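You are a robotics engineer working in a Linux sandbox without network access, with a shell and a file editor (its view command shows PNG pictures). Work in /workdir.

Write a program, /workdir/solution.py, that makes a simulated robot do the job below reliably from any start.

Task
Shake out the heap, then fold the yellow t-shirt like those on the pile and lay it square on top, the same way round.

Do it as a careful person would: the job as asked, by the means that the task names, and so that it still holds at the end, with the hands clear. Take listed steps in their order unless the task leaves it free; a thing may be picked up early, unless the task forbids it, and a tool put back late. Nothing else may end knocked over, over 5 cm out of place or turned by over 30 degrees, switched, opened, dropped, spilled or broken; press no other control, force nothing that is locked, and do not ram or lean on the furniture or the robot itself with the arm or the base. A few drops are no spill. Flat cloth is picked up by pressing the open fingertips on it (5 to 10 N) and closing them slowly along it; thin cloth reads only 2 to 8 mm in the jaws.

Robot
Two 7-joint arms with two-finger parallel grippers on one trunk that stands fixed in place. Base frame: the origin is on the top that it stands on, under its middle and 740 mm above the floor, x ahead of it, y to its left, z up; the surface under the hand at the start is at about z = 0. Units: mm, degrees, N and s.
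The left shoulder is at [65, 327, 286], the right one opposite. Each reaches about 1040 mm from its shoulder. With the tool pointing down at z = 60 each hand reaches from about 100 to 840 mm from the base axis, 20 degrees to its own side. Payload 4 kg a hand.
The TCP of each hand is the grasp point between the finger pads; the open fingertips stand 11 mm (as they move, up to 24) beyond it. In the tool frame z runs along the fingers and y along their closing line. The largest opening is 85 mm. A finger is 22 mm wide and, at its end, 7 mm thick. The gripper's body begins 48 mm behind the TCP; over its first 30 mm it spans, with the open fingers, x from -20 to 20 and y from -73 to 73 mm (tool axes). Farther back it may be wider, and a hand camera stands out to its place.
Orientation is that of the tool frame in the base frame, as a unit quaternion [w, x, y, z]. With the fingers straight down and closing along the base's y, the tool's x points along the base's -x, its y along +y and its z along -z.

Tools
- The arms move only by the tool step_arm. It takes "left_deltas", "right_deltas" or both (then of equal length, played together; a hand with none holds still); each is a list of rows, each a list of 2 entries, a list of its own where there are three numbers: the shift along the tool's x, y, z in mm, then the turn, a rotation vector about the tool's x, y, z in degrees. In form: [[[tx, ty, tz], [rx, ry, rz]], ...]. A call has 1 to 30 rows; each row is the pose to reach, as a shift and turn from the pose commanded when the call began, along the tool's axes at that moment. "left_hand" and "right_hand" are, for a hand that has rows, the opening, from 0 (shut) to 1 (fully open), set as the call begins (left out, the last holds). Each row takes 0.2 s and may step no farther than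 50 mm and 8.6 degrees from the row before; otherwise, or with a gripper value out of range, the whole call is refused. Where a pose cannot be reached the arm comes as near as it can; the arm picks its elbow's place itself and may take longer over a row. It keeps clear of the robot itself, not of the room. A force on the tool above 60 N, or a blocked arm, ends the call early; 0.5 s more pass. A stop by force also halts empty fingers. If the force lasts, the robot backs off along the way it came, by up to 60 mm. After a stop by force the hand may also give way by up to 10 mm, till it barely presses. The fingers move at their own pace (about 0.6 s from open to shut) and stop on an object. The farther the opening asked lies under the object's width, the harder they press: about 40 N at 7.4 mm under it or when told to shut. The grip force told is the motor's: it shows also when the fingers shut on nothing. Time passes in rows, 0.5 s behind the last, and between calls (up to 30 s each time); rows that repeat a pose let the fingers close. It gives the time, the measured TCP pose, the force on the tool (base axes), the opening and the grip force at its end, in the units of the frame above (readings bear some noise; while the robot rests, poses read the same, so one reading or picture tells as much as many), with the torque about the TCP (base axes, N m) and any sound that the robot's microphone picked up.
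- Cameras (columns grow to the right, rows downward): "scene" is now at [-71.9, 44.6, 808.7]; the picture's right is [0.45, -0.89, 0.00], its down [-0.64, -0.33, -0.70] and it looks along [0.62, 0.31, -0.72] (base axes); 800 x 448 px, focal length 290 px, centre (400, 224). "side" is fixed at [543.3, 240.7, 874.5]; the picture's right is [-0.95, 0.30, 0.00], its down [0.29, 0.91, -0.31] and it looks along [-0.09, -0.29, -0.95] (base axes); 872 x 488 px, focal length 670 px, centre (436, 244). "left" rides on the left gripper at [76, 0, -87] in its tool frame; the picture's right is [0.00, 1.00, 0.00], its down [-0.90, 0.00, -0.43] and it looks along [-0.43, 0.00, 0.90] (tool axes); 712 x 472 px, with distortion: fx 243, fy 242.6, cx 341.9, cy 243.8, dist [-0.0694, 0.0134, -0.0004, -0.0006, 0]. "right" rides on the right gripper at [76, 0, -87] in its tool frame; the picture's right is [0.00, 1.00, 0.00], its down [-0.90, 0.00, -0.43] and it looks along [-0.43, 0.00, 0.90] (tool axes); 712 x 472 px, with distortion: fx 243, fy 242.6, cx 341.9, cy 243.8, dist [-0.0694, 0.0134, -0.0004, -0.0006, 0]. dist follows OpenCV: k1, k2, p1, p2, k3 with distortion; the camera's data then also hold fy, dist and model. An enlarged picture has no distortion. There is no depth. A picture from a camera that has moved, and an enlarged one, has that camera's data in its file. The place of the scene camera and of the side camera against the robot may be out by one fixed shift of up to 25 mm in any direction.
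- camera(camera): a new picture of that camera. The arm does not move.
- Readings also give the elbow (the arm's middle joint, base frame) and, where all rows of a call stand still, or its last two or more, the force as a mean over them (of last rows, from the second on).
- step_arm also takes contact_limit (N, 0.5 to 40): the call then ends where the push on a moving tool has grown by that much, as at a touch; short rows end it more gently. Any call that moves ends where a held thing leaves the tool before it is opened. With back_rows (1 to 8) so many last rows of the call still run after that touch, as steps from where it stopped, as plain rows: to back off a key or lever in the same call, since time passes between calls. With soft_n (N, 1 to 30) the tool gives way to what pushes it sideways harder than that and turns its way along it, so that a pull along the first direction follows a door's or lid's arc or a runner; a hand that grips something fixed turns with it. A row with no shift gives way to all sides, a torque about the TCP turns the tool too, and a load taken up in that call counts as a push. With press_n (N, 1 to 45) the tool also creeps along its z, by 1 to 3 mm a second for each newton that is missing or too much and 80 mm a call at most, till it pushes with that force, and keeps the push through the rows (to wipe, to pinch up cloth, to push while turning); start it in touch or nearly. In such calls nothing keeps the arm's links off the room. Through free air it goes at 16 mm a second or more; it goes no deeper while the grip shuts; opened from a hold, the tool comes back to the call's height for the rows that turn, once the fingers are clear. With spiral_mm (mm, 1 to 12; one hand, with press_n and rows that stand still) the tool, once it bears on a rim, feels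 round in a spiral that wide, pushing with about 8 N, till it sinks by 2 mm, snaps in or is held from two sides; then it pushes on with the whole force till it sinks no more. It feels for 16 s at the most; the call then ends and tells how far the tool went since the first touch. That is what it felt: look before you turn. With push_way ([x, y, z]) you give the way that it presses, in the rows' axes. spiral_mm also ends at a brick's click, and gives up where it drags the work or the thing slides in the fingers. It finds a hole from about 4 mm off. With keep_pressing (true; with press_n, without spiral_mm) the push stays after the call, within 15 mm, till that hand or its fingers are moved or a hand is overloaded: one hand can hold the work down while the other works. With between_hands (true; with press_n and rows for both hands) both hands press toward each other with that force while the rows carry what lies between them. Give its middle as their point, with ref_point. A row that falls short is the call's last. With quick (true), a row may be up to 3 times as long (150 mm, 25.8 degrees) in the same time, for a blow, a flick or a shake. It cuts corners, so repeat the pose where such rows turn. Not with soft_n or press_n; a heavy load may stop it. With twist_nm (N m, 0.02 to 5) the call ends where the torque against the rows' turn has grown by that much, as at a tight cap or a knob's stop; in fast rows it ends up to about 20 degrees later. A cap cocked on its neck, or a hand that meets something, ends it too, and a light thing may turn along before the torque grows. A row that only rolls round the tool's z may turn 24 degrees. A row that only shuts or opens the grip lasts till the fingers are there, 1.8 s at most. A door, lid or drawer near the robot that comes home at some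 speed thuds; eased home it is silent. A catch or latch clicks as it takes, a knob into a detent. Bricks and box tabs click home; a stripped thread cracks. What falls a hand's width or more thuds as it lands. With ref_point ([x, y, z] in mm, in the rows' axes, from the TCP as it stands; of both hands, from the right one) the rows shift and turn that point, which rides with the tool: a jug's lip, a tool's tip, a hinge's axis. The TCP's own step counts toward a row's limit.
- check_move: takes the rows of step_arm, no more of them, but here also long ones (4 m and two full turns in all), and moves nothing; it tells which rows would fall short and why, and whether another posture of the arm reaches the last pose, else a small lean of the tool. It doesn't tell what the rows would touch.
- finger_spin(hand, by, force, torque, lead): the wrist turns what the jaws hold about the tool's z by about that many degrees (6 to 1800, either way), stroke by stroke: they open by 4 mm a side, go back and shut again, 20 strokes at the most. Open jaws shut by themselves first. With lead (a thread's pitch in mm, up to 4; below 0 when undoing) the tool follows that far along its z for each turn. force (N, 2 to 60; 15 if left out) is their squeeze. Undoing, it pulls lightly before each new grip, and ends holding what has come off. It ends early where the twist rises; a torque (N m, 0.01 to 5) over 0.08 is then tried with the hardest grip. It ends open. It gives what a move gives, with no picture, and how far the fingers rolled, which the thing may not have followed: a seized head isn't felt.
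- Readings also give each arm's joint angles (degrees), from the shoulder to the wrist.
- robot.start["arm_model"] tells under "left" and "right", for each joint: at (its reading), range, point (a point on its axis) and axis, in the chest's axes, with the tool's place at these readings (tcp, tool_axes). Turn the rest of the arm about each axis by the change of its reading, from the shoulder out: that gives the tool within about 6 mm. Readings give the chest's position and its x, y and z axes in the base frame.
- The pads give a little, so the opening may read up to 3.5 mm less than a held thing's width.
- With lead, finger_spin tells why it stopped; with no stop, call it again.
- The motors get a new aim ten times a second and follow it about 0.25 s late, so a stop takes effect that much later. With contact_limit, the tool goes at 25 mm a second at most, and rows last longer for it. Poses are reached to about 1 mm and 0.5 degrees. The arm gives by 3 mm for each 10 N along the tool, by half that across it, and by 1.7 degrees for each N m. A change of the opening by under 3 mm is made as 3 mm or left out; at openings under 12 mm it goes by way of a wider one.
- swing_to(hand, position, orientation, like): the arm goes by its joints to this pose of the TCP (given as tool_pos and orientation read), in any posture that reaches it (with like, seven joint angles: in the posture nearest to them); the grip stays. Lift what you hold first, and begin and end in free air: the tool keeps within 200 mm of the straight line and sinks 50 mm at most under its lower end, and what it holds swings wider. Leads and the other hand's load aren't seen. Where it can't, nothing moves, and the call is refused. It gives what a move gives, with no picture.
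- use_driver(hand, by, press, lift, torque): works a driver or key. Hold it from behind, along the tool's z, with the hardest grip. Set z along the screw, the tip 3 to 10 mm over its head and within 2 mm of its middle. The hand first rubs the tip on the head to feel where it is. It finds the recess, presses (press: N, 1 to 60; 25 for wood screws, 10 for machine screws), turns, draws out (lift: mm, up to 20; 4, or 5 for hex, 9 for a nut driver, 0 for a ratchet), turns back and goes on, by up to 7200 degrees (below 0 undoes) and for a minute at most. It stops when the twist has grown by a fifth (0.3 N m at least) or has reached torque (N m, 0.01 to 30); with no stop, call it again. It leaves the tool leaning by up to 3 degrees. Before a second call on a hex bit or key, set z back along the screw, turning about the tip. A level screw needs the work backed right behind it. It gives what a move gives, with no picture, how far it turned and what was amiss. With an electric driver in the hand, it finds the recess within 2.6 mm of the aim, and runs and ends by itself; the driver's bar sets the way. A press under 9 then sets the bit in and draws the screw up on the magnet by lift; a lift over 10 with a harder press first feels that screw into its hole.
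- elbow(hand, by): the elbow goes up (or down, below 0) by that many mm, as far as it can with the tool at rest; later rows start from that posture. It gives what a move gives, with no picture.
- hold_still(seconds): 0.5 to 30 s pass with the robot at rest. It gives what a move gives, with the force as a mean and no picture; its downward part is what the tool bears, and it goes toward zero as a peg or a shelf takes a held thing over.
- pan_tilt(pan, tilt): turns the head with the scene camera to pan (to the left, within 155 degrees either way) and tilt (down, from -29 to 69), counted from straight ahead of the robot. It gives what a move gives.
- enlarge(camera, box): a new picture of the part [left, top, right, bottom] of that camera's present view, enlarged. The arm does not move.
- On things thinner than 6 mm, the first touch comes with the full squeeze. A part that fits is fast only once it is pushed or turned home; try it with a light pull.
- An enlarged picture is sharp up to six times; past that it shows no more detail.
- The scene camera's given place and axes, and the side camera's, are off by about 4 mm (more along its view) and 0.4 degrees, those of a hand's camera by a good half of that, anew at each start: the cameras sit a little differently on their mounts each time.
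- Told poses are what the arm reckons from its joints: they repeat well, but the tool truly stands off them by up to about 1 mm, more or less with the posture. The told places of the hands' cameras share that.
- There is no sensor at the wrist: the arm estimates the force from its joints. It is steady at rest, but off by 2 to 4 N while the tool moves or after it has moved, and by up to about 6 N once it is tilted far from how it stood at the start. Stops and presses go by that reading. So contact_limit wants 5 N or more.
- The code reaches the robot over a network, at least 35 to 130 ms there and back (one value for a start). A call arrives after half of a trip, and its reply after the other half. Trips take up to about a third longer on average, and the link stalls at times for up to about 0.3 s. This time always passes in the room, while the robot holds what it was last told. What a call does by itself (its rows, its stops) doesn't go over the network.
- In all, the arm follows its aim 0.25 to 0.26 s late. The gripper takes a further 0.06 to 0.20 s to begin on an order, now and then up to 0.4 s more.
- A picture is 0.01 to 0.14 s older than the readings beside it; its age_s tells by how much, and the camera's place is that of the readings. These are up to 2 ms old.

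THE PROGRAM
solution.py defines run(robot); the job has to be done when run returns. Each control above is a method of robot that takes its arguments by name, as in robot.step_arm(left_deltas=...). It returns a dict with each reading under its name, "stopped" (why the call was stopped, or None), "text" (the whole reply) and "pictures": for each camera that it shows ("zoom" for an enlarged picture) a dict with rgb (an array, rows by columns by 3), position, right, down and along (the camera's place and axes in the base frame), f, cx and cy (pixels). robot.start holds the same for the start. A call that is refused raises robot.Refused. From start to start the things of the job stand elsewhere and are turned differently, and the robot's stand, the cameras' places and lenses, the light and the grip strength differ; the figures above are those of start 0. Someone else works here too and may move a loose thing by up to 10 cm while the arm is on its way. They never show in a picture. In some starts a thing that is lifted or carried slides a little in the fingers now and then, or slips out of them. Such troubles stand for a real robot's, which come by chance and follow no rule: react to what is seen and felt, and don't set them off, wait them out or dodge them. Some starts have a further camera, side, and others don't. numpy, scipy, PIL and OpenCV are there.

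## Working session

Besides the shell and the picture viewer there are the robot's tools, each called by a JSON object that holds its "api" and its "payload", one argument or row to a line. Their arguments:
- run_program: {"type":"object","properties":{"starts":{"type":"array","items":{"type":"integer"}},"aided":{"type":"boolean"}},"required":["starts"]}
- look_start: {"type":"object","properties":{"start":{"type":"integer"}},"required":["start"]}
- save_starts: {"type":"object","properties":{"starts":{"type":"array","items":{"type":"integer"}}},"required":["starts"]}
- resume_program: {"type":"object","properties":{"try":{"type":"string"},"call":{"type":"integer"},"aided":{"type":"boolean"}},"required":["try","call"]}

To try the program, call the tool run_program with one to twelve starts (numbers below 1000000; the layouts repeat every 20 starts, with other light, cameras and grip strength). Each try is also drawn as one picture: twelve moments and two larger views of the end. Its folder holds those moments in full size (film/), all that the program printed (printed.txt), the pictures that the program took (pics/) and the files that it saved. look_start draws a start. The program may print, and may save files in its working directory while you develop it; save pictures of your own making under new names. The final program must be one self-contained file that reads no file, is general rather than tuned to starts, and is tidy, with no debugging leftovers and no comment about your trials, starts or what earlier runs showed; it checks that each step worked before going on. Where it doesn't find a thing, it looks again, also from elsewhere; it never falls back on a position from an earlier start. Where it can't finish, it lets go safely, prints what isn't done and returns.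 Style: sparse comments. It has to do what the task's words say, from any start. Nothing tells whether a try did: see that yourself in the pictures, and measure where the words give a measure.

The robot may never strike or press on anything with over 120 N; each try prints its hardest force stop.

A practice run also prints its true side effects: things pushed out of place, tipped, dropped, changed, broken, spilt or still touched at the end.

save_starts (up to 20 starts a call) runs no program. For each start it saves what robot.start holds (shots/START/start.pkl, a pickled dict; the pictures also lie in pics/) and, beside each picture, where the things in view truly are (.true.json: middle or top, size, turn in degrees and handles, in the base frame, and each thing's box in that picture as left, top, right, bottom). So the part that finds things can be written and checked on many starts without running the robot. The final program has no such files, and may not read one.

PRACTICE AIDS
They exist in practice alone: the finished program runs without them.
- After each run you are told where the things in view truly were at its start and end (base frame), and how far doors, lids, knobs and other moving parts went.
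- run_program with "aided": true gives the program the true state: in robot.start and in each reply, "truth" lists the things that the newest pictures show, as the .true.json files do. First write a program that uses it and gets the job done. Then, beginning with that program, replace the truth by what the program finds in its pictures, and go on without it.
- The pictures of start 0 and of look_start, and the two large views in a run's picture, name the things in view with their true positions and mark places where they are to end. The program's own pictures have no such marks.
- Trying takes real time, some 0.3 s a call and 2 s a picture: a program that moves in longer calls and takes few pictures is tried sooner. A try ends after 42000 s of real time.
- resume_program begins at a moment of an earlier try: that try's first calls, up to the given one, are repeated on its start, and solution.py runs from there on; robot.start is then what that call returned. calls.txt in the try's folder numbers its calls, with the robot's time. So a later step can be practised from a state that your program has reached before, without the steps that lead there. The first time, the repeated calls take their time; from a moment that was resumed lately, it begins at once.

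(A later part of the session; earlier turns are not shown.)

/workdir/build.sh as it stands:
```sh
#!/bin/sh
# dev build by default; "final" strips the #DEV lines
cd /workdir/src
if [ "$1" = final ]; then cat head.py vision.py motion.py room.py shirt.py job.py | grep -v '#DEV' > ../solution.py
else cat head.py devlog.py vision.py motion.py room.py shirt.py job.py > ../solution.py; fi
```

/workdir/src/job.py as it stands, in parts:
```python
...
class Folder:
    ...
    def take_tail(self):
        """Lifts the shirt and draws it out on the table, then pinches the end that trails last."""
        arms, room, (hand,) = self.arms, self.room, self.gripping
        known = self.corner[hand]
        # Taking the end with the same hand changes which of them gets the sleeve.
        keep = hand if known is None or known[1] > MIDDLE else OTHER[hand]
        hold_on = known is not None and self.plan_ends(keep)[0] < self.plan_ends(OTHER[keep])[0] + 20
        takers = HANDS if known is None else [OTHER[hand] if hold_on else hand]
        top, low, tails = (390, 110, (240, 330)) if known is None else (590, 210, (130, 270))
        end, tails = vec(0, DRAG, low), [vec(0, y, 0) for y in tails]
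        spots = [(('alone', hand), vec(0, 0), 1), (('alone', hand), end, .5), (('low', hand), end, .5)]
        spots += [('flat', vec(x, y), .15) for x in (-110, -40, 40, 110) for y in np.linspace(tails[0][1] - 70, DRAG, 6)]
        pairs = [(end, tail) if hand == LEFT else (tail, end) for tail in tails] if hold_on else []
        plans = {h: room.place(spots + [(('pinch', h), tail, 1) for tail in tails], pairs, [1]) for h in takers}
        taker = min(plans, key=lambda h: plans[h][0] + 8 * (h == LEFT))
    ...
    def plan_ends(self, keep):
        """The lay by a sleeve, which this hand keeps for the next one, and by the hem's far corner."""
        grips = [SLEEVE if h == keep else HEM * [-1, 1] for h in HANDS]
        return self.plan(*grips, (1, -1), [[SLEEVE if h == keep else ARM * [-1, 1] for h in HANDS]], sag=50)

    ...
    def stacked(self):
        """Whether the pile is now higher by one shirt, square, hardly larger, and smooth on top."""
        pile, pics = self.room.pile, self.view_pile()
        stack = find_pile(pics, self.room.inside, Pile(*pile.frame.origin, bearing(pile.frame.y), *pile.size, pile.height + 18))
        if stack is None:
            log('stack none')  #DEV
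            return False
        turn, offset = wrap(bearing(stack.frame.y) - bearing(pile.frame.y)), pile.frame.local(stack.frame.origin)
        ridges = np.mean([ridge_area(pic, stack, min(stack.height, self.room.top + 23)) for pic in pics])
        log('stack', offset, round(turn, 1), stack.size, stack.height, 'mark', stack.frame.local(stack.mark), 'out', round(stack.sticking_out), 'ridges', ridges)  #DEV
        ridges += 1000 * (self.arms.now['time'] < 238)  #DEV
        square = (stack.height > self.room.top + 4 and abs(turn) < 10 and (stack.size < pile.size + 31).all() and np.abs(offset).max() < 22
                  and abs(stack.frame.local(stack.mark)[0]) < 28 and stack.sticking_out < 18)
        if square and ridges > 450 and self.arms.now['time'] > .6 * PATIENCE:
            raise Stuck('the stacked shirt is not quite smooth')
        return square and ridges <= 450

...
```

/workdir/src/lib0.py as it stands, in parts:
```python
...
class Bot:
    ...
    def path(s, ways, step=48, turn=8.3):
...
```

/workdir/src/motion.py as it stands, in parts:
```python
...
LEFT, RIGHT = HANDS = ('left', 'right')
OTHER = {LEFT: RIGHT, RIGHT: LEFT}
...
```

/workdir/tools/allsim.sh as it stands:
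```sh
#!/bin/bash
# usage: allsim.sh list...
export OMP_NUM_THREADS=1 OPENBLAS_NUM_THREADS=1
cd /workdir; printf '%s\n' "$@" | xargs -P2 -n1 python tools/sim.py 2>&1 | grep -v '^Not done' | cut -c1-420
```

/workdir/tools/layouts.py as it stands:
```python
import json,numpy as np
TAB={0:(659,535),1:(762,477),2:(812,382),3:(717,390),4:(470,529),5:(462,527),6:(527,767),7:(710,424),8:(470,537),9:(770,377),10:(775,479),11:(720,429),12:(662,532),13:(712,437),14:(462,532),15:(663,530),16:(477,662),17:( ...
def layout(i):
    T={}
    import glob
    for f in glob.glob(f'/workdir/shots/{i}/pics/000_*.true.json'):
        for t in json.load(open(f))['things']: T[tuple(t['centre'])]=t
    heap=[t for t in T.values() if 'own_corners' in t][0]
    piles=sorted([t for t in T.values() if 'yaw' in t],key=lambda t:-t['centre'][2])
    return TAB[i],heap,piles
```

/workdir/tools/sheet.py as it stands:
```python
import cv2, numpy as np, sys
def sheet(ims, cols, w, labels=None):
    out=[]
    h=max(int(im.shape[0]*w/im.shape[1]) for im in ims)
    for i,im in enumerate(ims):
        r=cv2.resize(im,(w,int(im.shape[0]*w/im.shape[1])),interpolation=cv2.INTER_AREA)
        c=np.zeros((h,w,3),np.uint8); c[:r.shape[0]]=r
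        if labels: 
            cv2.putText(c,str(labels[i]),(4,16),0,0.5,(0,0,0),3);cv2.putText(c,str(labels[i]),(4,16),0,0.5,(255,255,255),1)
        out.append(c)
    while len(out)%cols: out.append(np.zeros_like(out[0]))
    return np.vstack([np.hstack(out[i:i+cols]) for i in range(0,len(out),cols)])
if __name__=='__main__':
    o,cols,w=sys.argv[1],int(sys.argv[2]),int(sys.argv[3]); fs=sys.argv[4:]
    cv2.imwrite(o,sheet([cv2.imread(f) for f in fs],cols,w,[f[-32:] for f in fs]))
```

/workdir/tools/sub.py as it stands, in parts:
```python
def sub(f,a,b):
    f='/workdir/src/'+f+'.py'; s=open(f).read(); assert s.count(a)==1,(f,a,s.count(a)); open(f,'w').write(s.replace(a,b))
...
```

```bash
cd /workdir && cat tools/lays.py | head -60; cat tools/plans2.py; grep -h "^pile " runs/021_start336/log.txt; grep -H "plan ends" runs/02*/log.txt runs/019*/log.txt | cut -c1-110
```

```text
"real lays as test cases: (name, pics, room, frame, span, truth)"
import sys,re,glob,pickle,ast,numpy as np; sys.path[:0]=['/workdir','/workdir/tools']
import solution as S
from tops import pic
from layouts import layout
class R: start=pickle.load(open('/workdir/shots/0/start.pkl','rb'))
def room(i):
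    (a,b),heap,piles=layout(i%20); m=i%20 in(6,16); p=piles[0]
    r=S.Room((np.array([S.way(45+90*k) for k in range(4)]),S.vec(a,900 if m else 800-b,800-a if m else 900,b)),S.Arms(R))
    r.put_pile(S.Pile(*p['centre'][:2],p['yaw']+90,203,228,38)); return r
def old():
    out=[]
    for i,prs in {12:[(67,68),(105,106)],4:[(65,66),(104,105)],2:[(66,67),(104,105)],7:[(66,67),(105,106)],18:[(84,85),(121,122)],0:[(67,68),(93,94)]}.items():
        L=open(f'/workdir/runs/007_start{i}/log.txt').read().split('\n'); cases=[]
        for k,l in enumerate(L):
            if 'shirt fit' in l:
                lay=[x for x in L[:k] if re.search(r'/lay \d',x)][-2:]; tr=[x for x in L[:k] if 'truth' in x][-1]
                (l0,r0),(l1,r1)=[[np.array(v.split(),float) for v in re.findall(r' [LR]\[([^\]]*)\]',x)] for x in lay]
                y=S.unit((l1-r1)[:2]); x=S.across(y); x*=np.sign(x@(l0+r0-l1-r1)[:2])
                a,b=re.search(r'truth (\[\[.*?\]\]) (\[.*?\])',tr).groups()
                cases.append((S.Frame((l1+r1)[:2]/2,x,y),S.norm((l1-r1)[:2]),np.array(ast.literal_eval(a)+[ast.literal_eval(b)],float)))
        for pr,(f,sp,t) in zip(prs,cases): out.append((f'{i}:{pr[0]}',[pic(f'007_start{i}',n) for n in pr],room(i),f,sp,t))
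    return out
import sys,time,numpy as np,cv2; sys.path[:0]=['/workdir','/workdir/tools']
import solution as S
from lays import room,R
from sheet import sheet
import os; os.chdir('/tmp'); S.log=lambda *a:None
ims=[]; M=np.array([-1,1]); k=.27
for i in map(int,sys.argv[1:] or range(20)):
  F=S.Folder(R); F.room=room(i); F.note_pile(F.room.pile); P=F.room.pile
  px=lambda p:np.round(np.c_[170-np.atleast_2d(p)[:,1]*k*.9,260-np.atleast_2d(p)[:,0]*k*.9]).astype(np.int32)
  g=np.stack(np.meshgrid(np.arange(340),np.arange(280)),-1); xy=np.dstack([(260-g[...,1])/k/.9,(170-g[...,0])/k/.9])
  im=np.full((280,340,3),60,np.uint8); im[F.room.inside(xy)>0]=230; im[P.distance(xy)<0]=(40,190,240)
  cv2.line(im,*map(tuple,px([P.frame(0,0),P.frame(0,115)])),(0,0,0),2)
  for b in(*F.room.bases.values(),(0,0)): cv2.circle(im,tuple(px(b)[0]),12,(90,90,90),-1)
  W=S.WAIST; then=[(W[0],W[1]),(W[1],W[0])]; txt=''
  def draw(l,r,c,f,col):
      global txt
      txt+=f' {c:.0f}'
      if f:
          o=S.hanging(l,r).local(S.OUTLINE); o[:,0]=abs(o[:,0])-19; cv2.polylines(im,[px(f.place(o))],True,col,1)
          for s,cc in((1,(0,160,0)),(-1,(160,0,160))): cv2.circle(im,tuple(px(f(0,s*S.norm(l-r)/2))[0]),3,cc,-1)
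  l,r=S.ARM,S.ARM*M
  draw(l,r,*F.plan(l,r,[1,-1],then),(0,0,255))
  l,r=S.HEM*M,S.SLEEVE
  draw(l,r,*F.plan(l,r,(1,-1),[[S.ARM*M,r]],sag=50),(255,0,0))
  cv2.putText(im,f'{i}: '+txt,(4,18),0,.55,(255,255,255),2); ims.append(im)
cv2.imwrite('/workdir/v/plans.png',sheet(ims[:30],5,340))
pile [ 444. -186.] 46 [200. 224.] 34.0 table [466. 484. 332. 656.] 45.0
pile now [ 434. -176.] 44.2 [229. 225.] 30.0
runs/020_start302/log.txt:plan ends right 0.7 [280. 140.] -5 1.0
runs/020_start302/log.txt:plan ends right 1.5 [250. 150.] -10 1.0
runs/020_start303/log.txt:plan ends right 5.5 [380. 260.] -15 1.0
runs/020_start304/log.txt:plan ends right 8.4 [ 320. -100.] 0 1.0
runs/020_start304/log.txt:plan ends right 11.3 [320. -40.] -10 1.0
runs/020_start307/log.txt:plan ends right 6.4 [400. 230.] -20 1.0
runs/020_start308/log.txt:plan ends right 8.8 [ 210. -220.] 5 1.0
runs/020_start309/log.txt:plan ends right 3.6 [280.  90.] 0 1.0
runs/020_start311/log.txt:plan ends right 3.4 [370. 220.] -20 1.0
runs/020_start312/log.txt:plan ends right 0.8 [ 260. -130.] 15 1.0
runs/020_start312/log.txt:plan ends right 2.1 [ 260. -130.] 15 1.0
runs/020_start313/log.txt:plan ends right 5.9 [390. 220.] -20 1.0
runs/020_start314/log.txt:plan ends right 13.7 [330. -40.] -10 1.0
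runs/020_start315/log.txt:plan ends right 0.8 [ 270. -120.] 15 1.0
runs/020_start319/log.txt:plan ends right 5.1 [370. 340.] -20 1.0
runs/020_start319/log.txt:plan ends right 5.6 [370. 340.] -20 1.0
runs/020_start319/log.txt:plan ends left 17.2 [590. 260.] -175 -1.0
runs/020_start319/log.txt:plan ends right 8.4 [390. 340.] -15 1.0
runs/021_start320/log.txt:plan ends right 0.5 [320. -50.] 5 1.0
runs/021_start320/log.txt:plan ends right 1.3 [320. -50.] 5 1.0
runs/021_start321/log.txt:plan ends right 1.3 [320.   0.] 5 1.0
runs/021_start322/log.txt:plan ends right 0.7 [270. 150.] -5 1.0
runs/021_start322/log.txt:plan ends right 2.0 [250. 150.] -10 1.0
runs/021_start322/log.txt:plan ends right 2.3 [250. 150.] -10 1.0
runs/021_start322/log.txt:plan ends right 3.0 [310. 150.] 5 1.0
runs/021_start325/log.txt:plan ends right 14.6 [320. -40.] -10 1.0
runs/021_start326/log.txt:plan ends right 0.1 [260. 160.] -15 1.0
runs/021_start330/log.txt:plan ends right 2.9 [290. -30.] 10 1.0
runs/021_start336/log.txt:plan ends right 42.0 [190. 130.] -10 1.0
runs/021_start337/log.txt:plan ends right 13.9 [ 190. -240.] 0 1.0
runs/021_start337/log.txt:plan ends left 51.7 [ 240. -200.] 15 1.0
runs/021_start337/log.txt:plan ends right 14.0 [ 210. -230.] 5 1.0
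runs/021_start337/log.txt:plan ends left 50.6 [ 290. -200.] 25 1.0
runs/021_start337/log.txt:plan ends left 50.5 [ 290. -200.] 25 1.0
runs/021_start337/log.txt:plan ends left 48.1 [ 240. -200.] 15 1.0
runs/021_start337/log.txt:plan ends right 15.9 [ 190. -240.] 0 1.0
runs/021_start337/log.txt:plan ends left 49.3 [ 290. -200.] 25 1.0
runs/021_start338/log.txt:plan ends right 6.7 [270.  70.] 0 1.0
runs/021_start339/log.txt:plan ends right 5.1 [370. 340.] -20 1.0
runs/021_start339/log.txt:plan ends right 6.7 [390. 330.] -15 1.0
runs/021_start339/log.txt:plan ends right 6.0 [370. 340.] -20 1.0
runs/021_start339/log.txt:plan ends right 7.3 [370. 340.] -20 1.0
runs/021_start342/log.txt:plan ends right 0.7 [270. 150.] -5 1.0
runs/021_start342/log.txt:plan ends right 1.4 [300. 140.] 0 1.0
runs/021_start342/log.txt:plan ends right 0.8 [270. 150.] -5 1.0
runs/021_start359/log.txt:plan ends right 5.9 [370. 330.] -20 1.0
runs/021_start359/log.txt:plan ends right 6.4 [370. 330.] -20 1.0
runs/021_start359/log.txt:plan ends right 7.6 [260. 130.] 5 1.0
runs/021_start359/log.txt:plan ends right 7.1 [240. 120.] 0 1.0
runs/019_start261/log.txt:plan ends right 1.2 [320.  10.] 0 1.0
runs/019_start262/log.txt:plan ends right 0.8 [270. 150.] -5 1.0
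runs/019_start266/log.txt:plan ends right 2.4 [240. 140.] -15 1.0
runs/019_start269/log.txt:plan ends right 3.3 [280.  90.] 0 1.0
runs/019_start270/log.txt:plan ends right 2.8 [290. -40.] 10 1.0
runs/019_start271/log.txt:plan ends right 3.4 [360. 220.] -25 1.0
runs/019_start271/log.txt:plan ends right 4.2 [360. 220.] -25 1.0
runs/019_start276/log.txt:plan ends right 36.8 [190. 130.] -10 1.0
runs/019_start276/log.txt:plan ends right 37.0 [190. 130.] -10 1.0
runs/019_start276/log.txt:plan ends right 40.3 [190. 130.] -10 1.0
runs/019_start278/log.txt:plan ends right 6.9 [270.  70.] 0 1.0
runs/019_start279/log.txt:plan ends right 5.7 [370. 340.] -20 1.0
runs/019_start279/log.txt:plan ends left 19.0 [590. 260.] -175 -1.0
runs/019_start281/log.txt:plan ends right 1.2 [320.   0.] 5 1.0
runs/019_start286/log.txt:plan ends right 2.5 [240. 140.] -15 1.0
runs/019_start290/log.txt:plan ends right 2.8 [290. -40.] 10 1.0
runs/019_start290/log.txt:plan ends right 3.8 [290. -40.] 10 1.0
```

```bash
cd /workdir && cat tools/sub.py && python - <<'E'
import sys; sys.path.insert(0,'tools')
from sub import *
sub('job',"self.plan_ends(keep)[0] < self.plan_ends(OTHER[keep])[0] + 20","self.plan_ends(keep)[0] < self.plan_ends(OTHER[keep])[0] + (15 if keep == LEFT else 35)")
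sub('job',"self.arms.now['time'] < 238)","self.arms.now['time'] < 246)")
E
./build.sh && time tools/allsim.sh 0 1 2 5 16 17 18 19
```

```text
def sub(f,a,b):
    f='/workdir/src/'+f+'.py'; s=open(f).read(); assert s.count(a)==1,(f,a,s.count(a)); open(f,'w').write(s.replace(a,b))
def cut(f,a,b,new):
    f='/workdir/src/'+f+'.py'; s=open(f).read(); i=s.index(a); j=s.index(b,i); open(f,'w').write(s[:i]+new+s[j:])
1 DONE t 354 cpu 25 gap 54 sw 110 [] [(126, '\nrow 1 close: arms 248 mast -8'), (353, '\nleft fast 33')]
0 DONE t 486 cpu 32 gap 54 sw 142 [] [(189, '\nleft fast 27'), (387, '\nright fast 20')]
2 DONE t 431 cpu 28 gap 49 sw 111 [] [(195, '\nleft fast 19'), (197, '\nleft fast 24')]
5 DONE t 465 cpu 28 gap 30 sw 156 ['LOST a hand did not get there'] [(31, '\nright fast 25'), (191, '\nleft fast 26'), (298, '\nright fast 28\nright short row 13 by 79 q [-35. -18.  -5.  75. -16. 106.  73.]'), (309, '\nrow 4 close: arms 346 mast -2'), (460, '\nleft fast 25')]
16 DONE t 415 cpu 26 gap 47 sw 71 [] [(107, '\nleft fast 18'), (312, '\nleft fast 20'), (355, '\nleft fast 19')]
17 DONE t 254 cpu 19 gap 33 sw 64 [] [(31, '\nright fast 18')]
19 DONE t 420 cpu 27 gap 13 sw 74 [] []
18 DONE t 465 cpu 29 gap 54 sw 173 ['LOST a hand did not get there', 'LOST a hand did not get there'] [(31, '\nright fast 28'), (69, '\nright fast 18'), (291, '\nright fast 22\nright short row 12 by 79 q [ 78. -22.  19.  74.  10. 106.   6.]'), (302, '\nright fast 44\nright short row 5 by 19 q [ 46. -16.  24.  66.  -3. 114.  35.]'), (319, '\nright fast 29')]
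real	1m49.839s
user	3m34.369s
sys	0m1.016s
```

```bash
cd /workdir && cat src/shirt.py
```

```text
# ---------------------------------------------------------------- the shirt

# The flat shirt: x from its middle line, y from the hem to the collar.
HALF = np.array([(176, 0), (178, 291), (222, 276), (275, 371), (150, 438), (66, 468), (52, 479)], float)
OUTLINE = np.vstack([HALF, (0, 467), HALF[::-1] * [-1, 1]])
BODY, MIDDLE = 176.0, 238.0  # half the width, and where it is folded in half
PRINT, LETTERS, NECK = vec(0, 295), vec(0, 260), vec(0, 470)
HEM, SLEEVE, ARM, SHOULDER = vec(155, 21), vec(245, 361), vec(200, 387), vec(135, 421)
# Where the shirt can be held, and how poor a hold that is.
HOLDS = (ARM, 0), (HEM, 1), (SLEEVE, 2), (vec(155, 75), 5)
WAIST = np.array([(140, MIDDLE + 3), (-140, MIDDLE + 3)])
OPENING = 38.0  # of the jaws, for a pinch
PLEAT = OPENING / 2  # cloth that a pinch takes up on either side
SIDE_CREASE = 104.0  # from the shirt's middle line
SHEET = Grid((0, MIDDLE), 440, 3)

Hold = collections.namedtuple('Hold', 'point place inward flat flaw hand', defaults=[True, 0, None])


class Lost(Exception):
    pass


class Shape:
    """An outline that can be matched to the cloth's rim."""

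    def __init__(self, polygon):
        inside = SHEET.fill(polygon)
        self.field = SHEET.res * (ndi.distance_transform_edt(~inside) - ndi.distance_transform_edt(inside))
        self.field -= np.sign(self.field) * SHEET.res / 2
        self.edge = SHEET.xy[inside & (self.field > -2)]
        self.core = SHEET.xy[::3, ::3][self.field[::3, ::3] < -12]

    def outside(self, xy):
        return ndi.map_coordinates(self.field, SHEET.cell(np.atleast_2d(xy)).T[::-1], order=1, mode='nearest')

    def match(self, rim, flaps, hinge):
        """Moves two flaps, joined loosely at the hinge's points, until their common outline runs along the rim."""
        pivot = rim.mean(0)

        def moved(p):
            turns = [np.array([way(a), way(a + 90)]) for a in p[4:]]
            return [Frame((f.origin - pivot) @ turn + pivot + shift, *f.axes @ turn) for f, turn, shift in zip(flaps, turns, (p[:2], p[2:4]))]

        def misfit(p):
            a, b = moved(p)
            return vec(np.minimum(self.outside(a.local(rim)), self.outside(b.local(rim))), *[*(a.place(hinge) - b.place(hinge)) / 3] * 12)

        best = np.full(6, .1)
        for scale in (15, 5):
            best = optimize.least_squares(misfit, best, loss='cauchy', f_scale=scale, x_scale=10, max_nfev=30).x
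        return moved(best)


FLAT = Shape(OUTLINE)


class Sight:
    """The hands' pictures merged into one view of the cloth from above, at height z."""

    def __init__(self, pics, room, centre, z, half=440):
        self.grid = grid = Grid(centre, half, 2.5)
        slant, cloth, self.ink, self.rough = np.full(grid.xy.shape[:2], np.inf), False, 0, 0
        for pic in pics:
            eye = vec(pic['position'])
            rgb, seen = look_down(pic, grid, z)
            angle = norm(grid.xy - eye[:2]) / eye[2]
            take = seen & (angle < slant) & (room.pile.sight_gap(eye, grid.xy, z) > 12)
            found = solid(yellow(rgb), 1)
            slant, cloth = np.where(take, angle, slant), np.where(take, found, cloth)
            self.ink = np.where(take, ink(rgb, found, grid.res), self.ink)
            shade = np.log(rgb[..., 0].astype(np.float32) + 5)
            self.rough = np.where(take, cv2.GaussianBlur(shade, (0, 0), 4) - cv2.GaussianBlur(shade, (0, 0), 1), self.rough)
        self.known = np.isfinite(slant) & (room.inside(grid.xy) > 0)
        parts, _ = ndi.label(morph(cloth & self.known, cv2.MORPH_OPEN, 2))
        areas = np.bincount(parts.ravel()) * grid.res ** 2
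        areas[0] = 0
        self.cloth = cloth & self.known & morph(areas[parts] > max(1200, areas.max() / 8), cv2.MORPH_DILATE, 4)
        self.bare = self.known & ~self.cloth
        rim = self.cloth & morph(self.bare, cv2.MORPH_DILATE, 1)
        self.points, self.rim = grid.xy[self.cloth], grid.xy[rim]
        self.from_rim = ndi.distance_transform_edt(~rim) * grid.res

    def read(self, image, xy):
        column, row = np.moveaxis(self.grid.cell(xy), -1, 0)
        return ndi.map_coordinates(image.astype(np.float32), np.atleast_1d(row, column), order=0)

    def traced(self, line, slack=9):
        """The share of these places that the cloth's rim runs along."""
        return np.mean((self.read(self.from_rim, line) < slack) & (self.read(self.known, line) > 0))

    def crossed(self, line, slack=14):
        """The share of these places that are in view but far from the cloth's rim."""
        return np.mean((self.read(self.from_rim, line) > slack) & (self.read(self.known, line) > 0))

    def end(self, tip):
        """Where to pinch an end of the cloth, the direction inward, and how blunt or hidden that end is."""
        near = self.points[norm(self.points - tip) < 45]
        inward = unit(near.mean(0) - tip)
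        hidden = 1 - self.read(self.bare, tip - inward * 10)[0]
        return tip + inward * 20, inward, len(near) * self.grid.res ** 2 / 300 + 30 * hidden

    def print_near(self, xy):
        """The middle of the print, if it shows near this place."""
        weights = self.ink[self.cloth] * (norm(self.points - xy) < 110)
        log('   ink', round(weights.sum() * 6.25))  #DEV
        return weights @ self.points / weights.sum() if weights.sum() * self.grid.res ** 2 > 170 else None

    def lettering(self, frame):
        """How far along this frame the print's row of letters lies from its place, or nought if it does not show."""
        x, y = frame.local(self.points).T
        weights = self.ink[self.cloth] * np.clip(np.abs(x) - 15, 0, 25) * (np.abs(x) < 70)
        rows = ndi.gaussian_filter1d(np.histogram(y - LETTERS[1], np.arange(-40.5, 41), weights=weights)[0], 5)
        log('   letters', rows.argmax() - 40, round(rows.max()))  #DEV
        return (rows.argmax() - 40) * (rows.max() > 70)

    def neckline(self, frame, near):
        """The middle of the front's deep neckline in this frame, if its seam shows all round."""
        seams = ndi.maximum_filter(np.clip(self.rough, 0, .02), 3) * morph(self.cloth, cv2.MORPH_ERODE, 2)
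        seams = seams - np.median(seams[self.cloth])
        arc, places = way(np.linspace(198, 342, 30)).T, Grid(near, 45, 3).xy.reshape(-1, 1, 2)
        arcs = [(arc * size) @ [way(turn), way(turn + 90)] for size in ((62, 64), (70, 62), (78, 60)) for turn in (-12, 0, 12)]
        shown = np.array([self.read(seams, frame.place(places + arc)).reshape(-1, 6, 5).mean(2) for arc in arcs])
        log('   neck', round(shown.min(2).max() * 1000, 1))  #DEV
        return places[(shown.min(2) + shown.mean(2))[1].argmax(), 0] if shown.min(2).max() > .012 else None


def hanging(left, right):
    """The shirt's frame as it hangs from these two points: y toward the left hand, x down its longer flap."""
    middle, line = (left + right) / 2, unit(left - right)
    depths = (OUTLINE - middle) @ across(line)
    return Frame(middle, across(line) * (1 if depths.max() > -depths.min() - 4 * np.sign(across(line)[1]) else -1), line)


def single(hung, point, from_crease=45, from_flap=15):
    """Whether this point lies clear of the crease and of the other flap."""
    x, y = hung.local(point)
    return abs(x) > from_crease and FLAT.outside(hung(-x, y))[0] > from_flap


class Shirt:
    """Explains a sight as the shirt, doubled over between two grips. Its frame places the flap that trails farther."""

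    def __init__(self, sight, lay, span, meant=None):
        self.sight, self.lay = sight, lay
        raster = Grid((220, 0), 390, 6)
        places = lay.place(raster.xy)
        cloth = sight.read(sight.cloth, places) > 0
        weight = sight.read(sight.known, places) * np.clip((raster.xy[..., 0] + 30) / 110, .2, 1)

        def overlap(grips, shift):
            moved, flaps = Frame(shift[:2], way(shift[2]), way(shift[2] + 90)), hanging(*grips).local(OUTLINE)
            model = raster.fill(moved.place(flaps)) | raster.fill(moved.place(flaps * [-1, 1]))
            model &= raster.xy[..., 0] > min(shift[0], -10) - 10
            return weight[model & cloth].sum() / (weight[model | cloth].sum() + 1)

        def refine(grips):
            shift, best = start, overlap(grips, start)
            for step in (16, 16, 16, 8, 8, 4):
                for change in np.vstack([np.eye(3), -np.eye(3)]) * [step, step, step / 4]:
                    score = overlap(grips, shift + change)
                    if score > best:
                        shift, best = shift + change, score
            return best, grips, shift

        ring = cv2.findContours((FLAT.field < -18).astype(np.uint8), cv2.RETR_EXTERNAL, cv2.CHAIN_APPROX_NONE)[0][0]
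        ring, start = SHEET.place(ring[::8, 0]), vec(-20, 0, 0)
        pairs = [(a, b) for a in ring[ring[:, 0] >= 0] for b in ring if abs(norm(a - b) - np.clip(span, 150, 520)) < 50]
        pairs = sorted(pairs, key=lambda grips: -overlap(grips, start))[:16] + ([meant] if meant else [])
        self.fit, self.grips, shift = max(map(refine, pairs), key=lambda r: r[0] + .05 * (r[1] is meant))
        self.hung, moved = hanging(*self.grips), Frame(shift[:2], way(shift[2]), way(shift[2] + 90))
        flaps = [lay.place(moved.place(self.hung.local(np.eye(3)[:, 1:]) * [side, 1])) for side in (1, -1)]
        self.flaps = [Frame(origin, x - origin, y - origin) for origin, x, y in flaps]
        rim = sight.rim[lay.local(sight.rim)[:, 0] > 40][::3]
        if len(rim) > 30:
            self.flaps = FLAT.match(rim, self.flaps, np.array(self.grips))
        self.frame = self.flaps[0]

    def trails(self, point):
        return self.hung.local(point)[0] > 0

    def flap(self, point):
        return self.flaps[0 if self.trails(point) else 1]

    def edge_near(self, point, radius=50):
        return self.flap(point).place(FLAT.edge[norm(FLAT.edge - point) < radius])

    def face_up(self, expected=None):
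        """Whether the longer flap lies face up."""
        if self.sight.print_near(self.flap(PRINT).place(PRINT)) is not None:
            return self.trails(PRINT)
        if single(self.hung, LETTERS, 35, 45) and self.sight.read(self.sight.cloth, self.flap(LETTERS).place(LETTERS))[0]:
            return not self.trails(LETTERS)
        if expected is not None:
            return expected
        return self.trails(NECK) == (self.sight.neckline(self.flap(NECK), NECK) is not None)

    def holds(self, held):
        """Where the shirt can be taken: parts that lie flat and clear, and the two ends that it was laid by."""
        found = []
        for point, flaw in [(p * [side, 1], flaw) for p, flaw in HOLDS for side in (1, -1)]:
            edge, flap = self.edge_near(point), self.flap(point)
            if single(self.hung, point) and self.sight.traced(edge) > .45 + self.sight.crossed(edge):
                found.append(Hold(point, flap.place(point), unit((vec(0, MIDDLE) - point) @ flap.axes), True, flaw + 3 * (not self.trails(point))))
        points = self.sight.points[self.lay.local(self.sight.points)[:, 0] < 70]
        for hand, grip, sign in zip(HANDS, self.grips, (1, -1)):
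            corner = min(HEM, SLEEVE, key=lambda corner: norm(corner - np.abs(grip))) * [np.sign(grip[0]), 1]
            if hand in held:
                found.append(Hold(grip, held[hand], None, False, (norm(corner - grip) / 35) ** 2, hand))
            elif norm(corner - grip) < 70 and len(points):
                spot, inward, blunt = self.sight.end(points[np.argmax(points @ (sign * self.lay.y - .3 * self.lay.x))])
                if blunt < 10:
                    found.append(Hold(corner, spot, inward, False, 7))
        return found

    def waist(self):
        """The two holds at the waist, if it lies flat and clear."""
        sight, frame, core = self.sight, self.frame, FLAT.core[self.hung.local(FLAT.core)[:, 0] > 45]
        if self.fit < .85 or not all(self.trails(w) and single(self.hung, w, 10, -10) for w in WAIST):
            return None
        bare = sight.read(sight.bare, frame.place(core))
        band = (np.abs(core[:, 1] - MIDDLE + 40) < 90) & (np.abs(core[:, 0]) < BODY - 15)
        seams = [frame.place(np.linspace((side * BODY, 70), (side * BODY, MIDDLE), 50)) for side in (1, -1)]
        log('   waist', np.round([bare.mean(), bare[band].mean(), *map(sight.traced, seams), *map(sight.crossed, seams), *[sight.crossed(s, 26) for s in seams]], 2).tolist())  #DEV
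        if bare.mean() > .14 or bare[band].mean() > .04 or max(sight.crossed(seam, 26) for seam in seams) > .45 or max(map(sight.traced, seams)) < .25:
            return None
        if max(sight.traced(frame.place(FLAT.edge[norm(FLAT.edge - (0, y)) < 150])) for y in (0, 2 * MIDDLE)) < .3:
            frame = Frame(frame(0, sight.lettering(frame)), frame.x, frame.y)
        x, y = frame.local(sight.rim).T
        holds = []
        for point, side in zip(WAIST, (1, -1)):
            beyond = (side * x - BODY)[(np.abs(side * x - BODY) < 22) & (np.abs(y - MIDDLE + 25) < 45)]
            holds.append(Hold(point, frame.place(point) + side * frame.x * (np.median(beyond) if len(beyond) > 12 else 0), -side * frame.x))
        return holds


class Halved:
    """The shirt as it lies folded in half: its frame has y from the crease to the collar's middle."""

    def __init__(self, sight, lay):
        self.sight, self.frame = sight, None
        x, y = lay.local(sight.rim).T
        x, y = (c[(np.abs(x + PLEAT) < 60) & (np.abs(y) < 125)] for c in (x, y))
        self.mark = sight.print_near(lay(PRINT[1] - MIDDLE - PLEAT, 0))
        if self.mark is not None and len(x) > 40:
            slope, offset = stats.siegelslopes(x, y)
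            up = unit(lay.x - slope * lay.y)
            frame = Frame(self.mark - up * ((self.mark - lay(offset, 0)) @ up), -across(up), up)
            neck = sight.neckline(frame, NECK - (0, MIDDLE))
            self.skew = 0 if neck is None else neck[0]
            self.frame = Frame(frame(self.skew, 0), frame.x, frame.y)
            local = self.frame.local(sight.points)
            self.length = np.percentile(local[np.abs(local[:, 0]) < SIDE_CREASE, 1], 99.7)

    def edge(self, y, half):
        return self.frame.place(np.linspace((-half, y), (half, y), 60))

    def neat(self):
        sight, frame = self.sight, self.frame
        if frame is None:
            return False
        x, y = frame.local(sight.points).T
        sides = frame.place(np.array([(side * (SIDE_CREASE + 22), y) for side in (1, -1) for y in range(15, 200, 10)]))
        plain = (np.abs(x) < SIDE_CREASE - 8) & (y > 12) & (y < 200) & (np.hypot(x, y - MIDDLE) > 82) & ((np.abs(x) > 70) | (y > 128))
        wrinkled, narrow = np.mean(sight.rough[sight.cloth][plain] > .03), sight.read(sight.bare, sides).mean()
        crease, hem = sight.crossed(self.edge(0, SIDE_CREASE + 15), 9), sight.crossed(self.edge(self.length - 10, SIDE_CREASE), 16)
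        log('   halved', frame.origin, round(bearing(frame.y)), 'length', round(self.length), 'skew', self.skew, 'mark', frame.local(self.mark)[1].round(), np.round([narrow, crease, hem, wrinkled, np.percentile(sight.rough[sight.cloth][plain], 98)], 3).tolist())  #DEV
        return (abs(self.length - MIDDLE - 4) < 17 and abs(frame.local(self.mark)[1] + MIDDLE - PRINT[1]) < 16
                and abs(self.skew) < 22 and narrow < .1 and crease < .2 and hem < .4 and wrinkled < .05)
```

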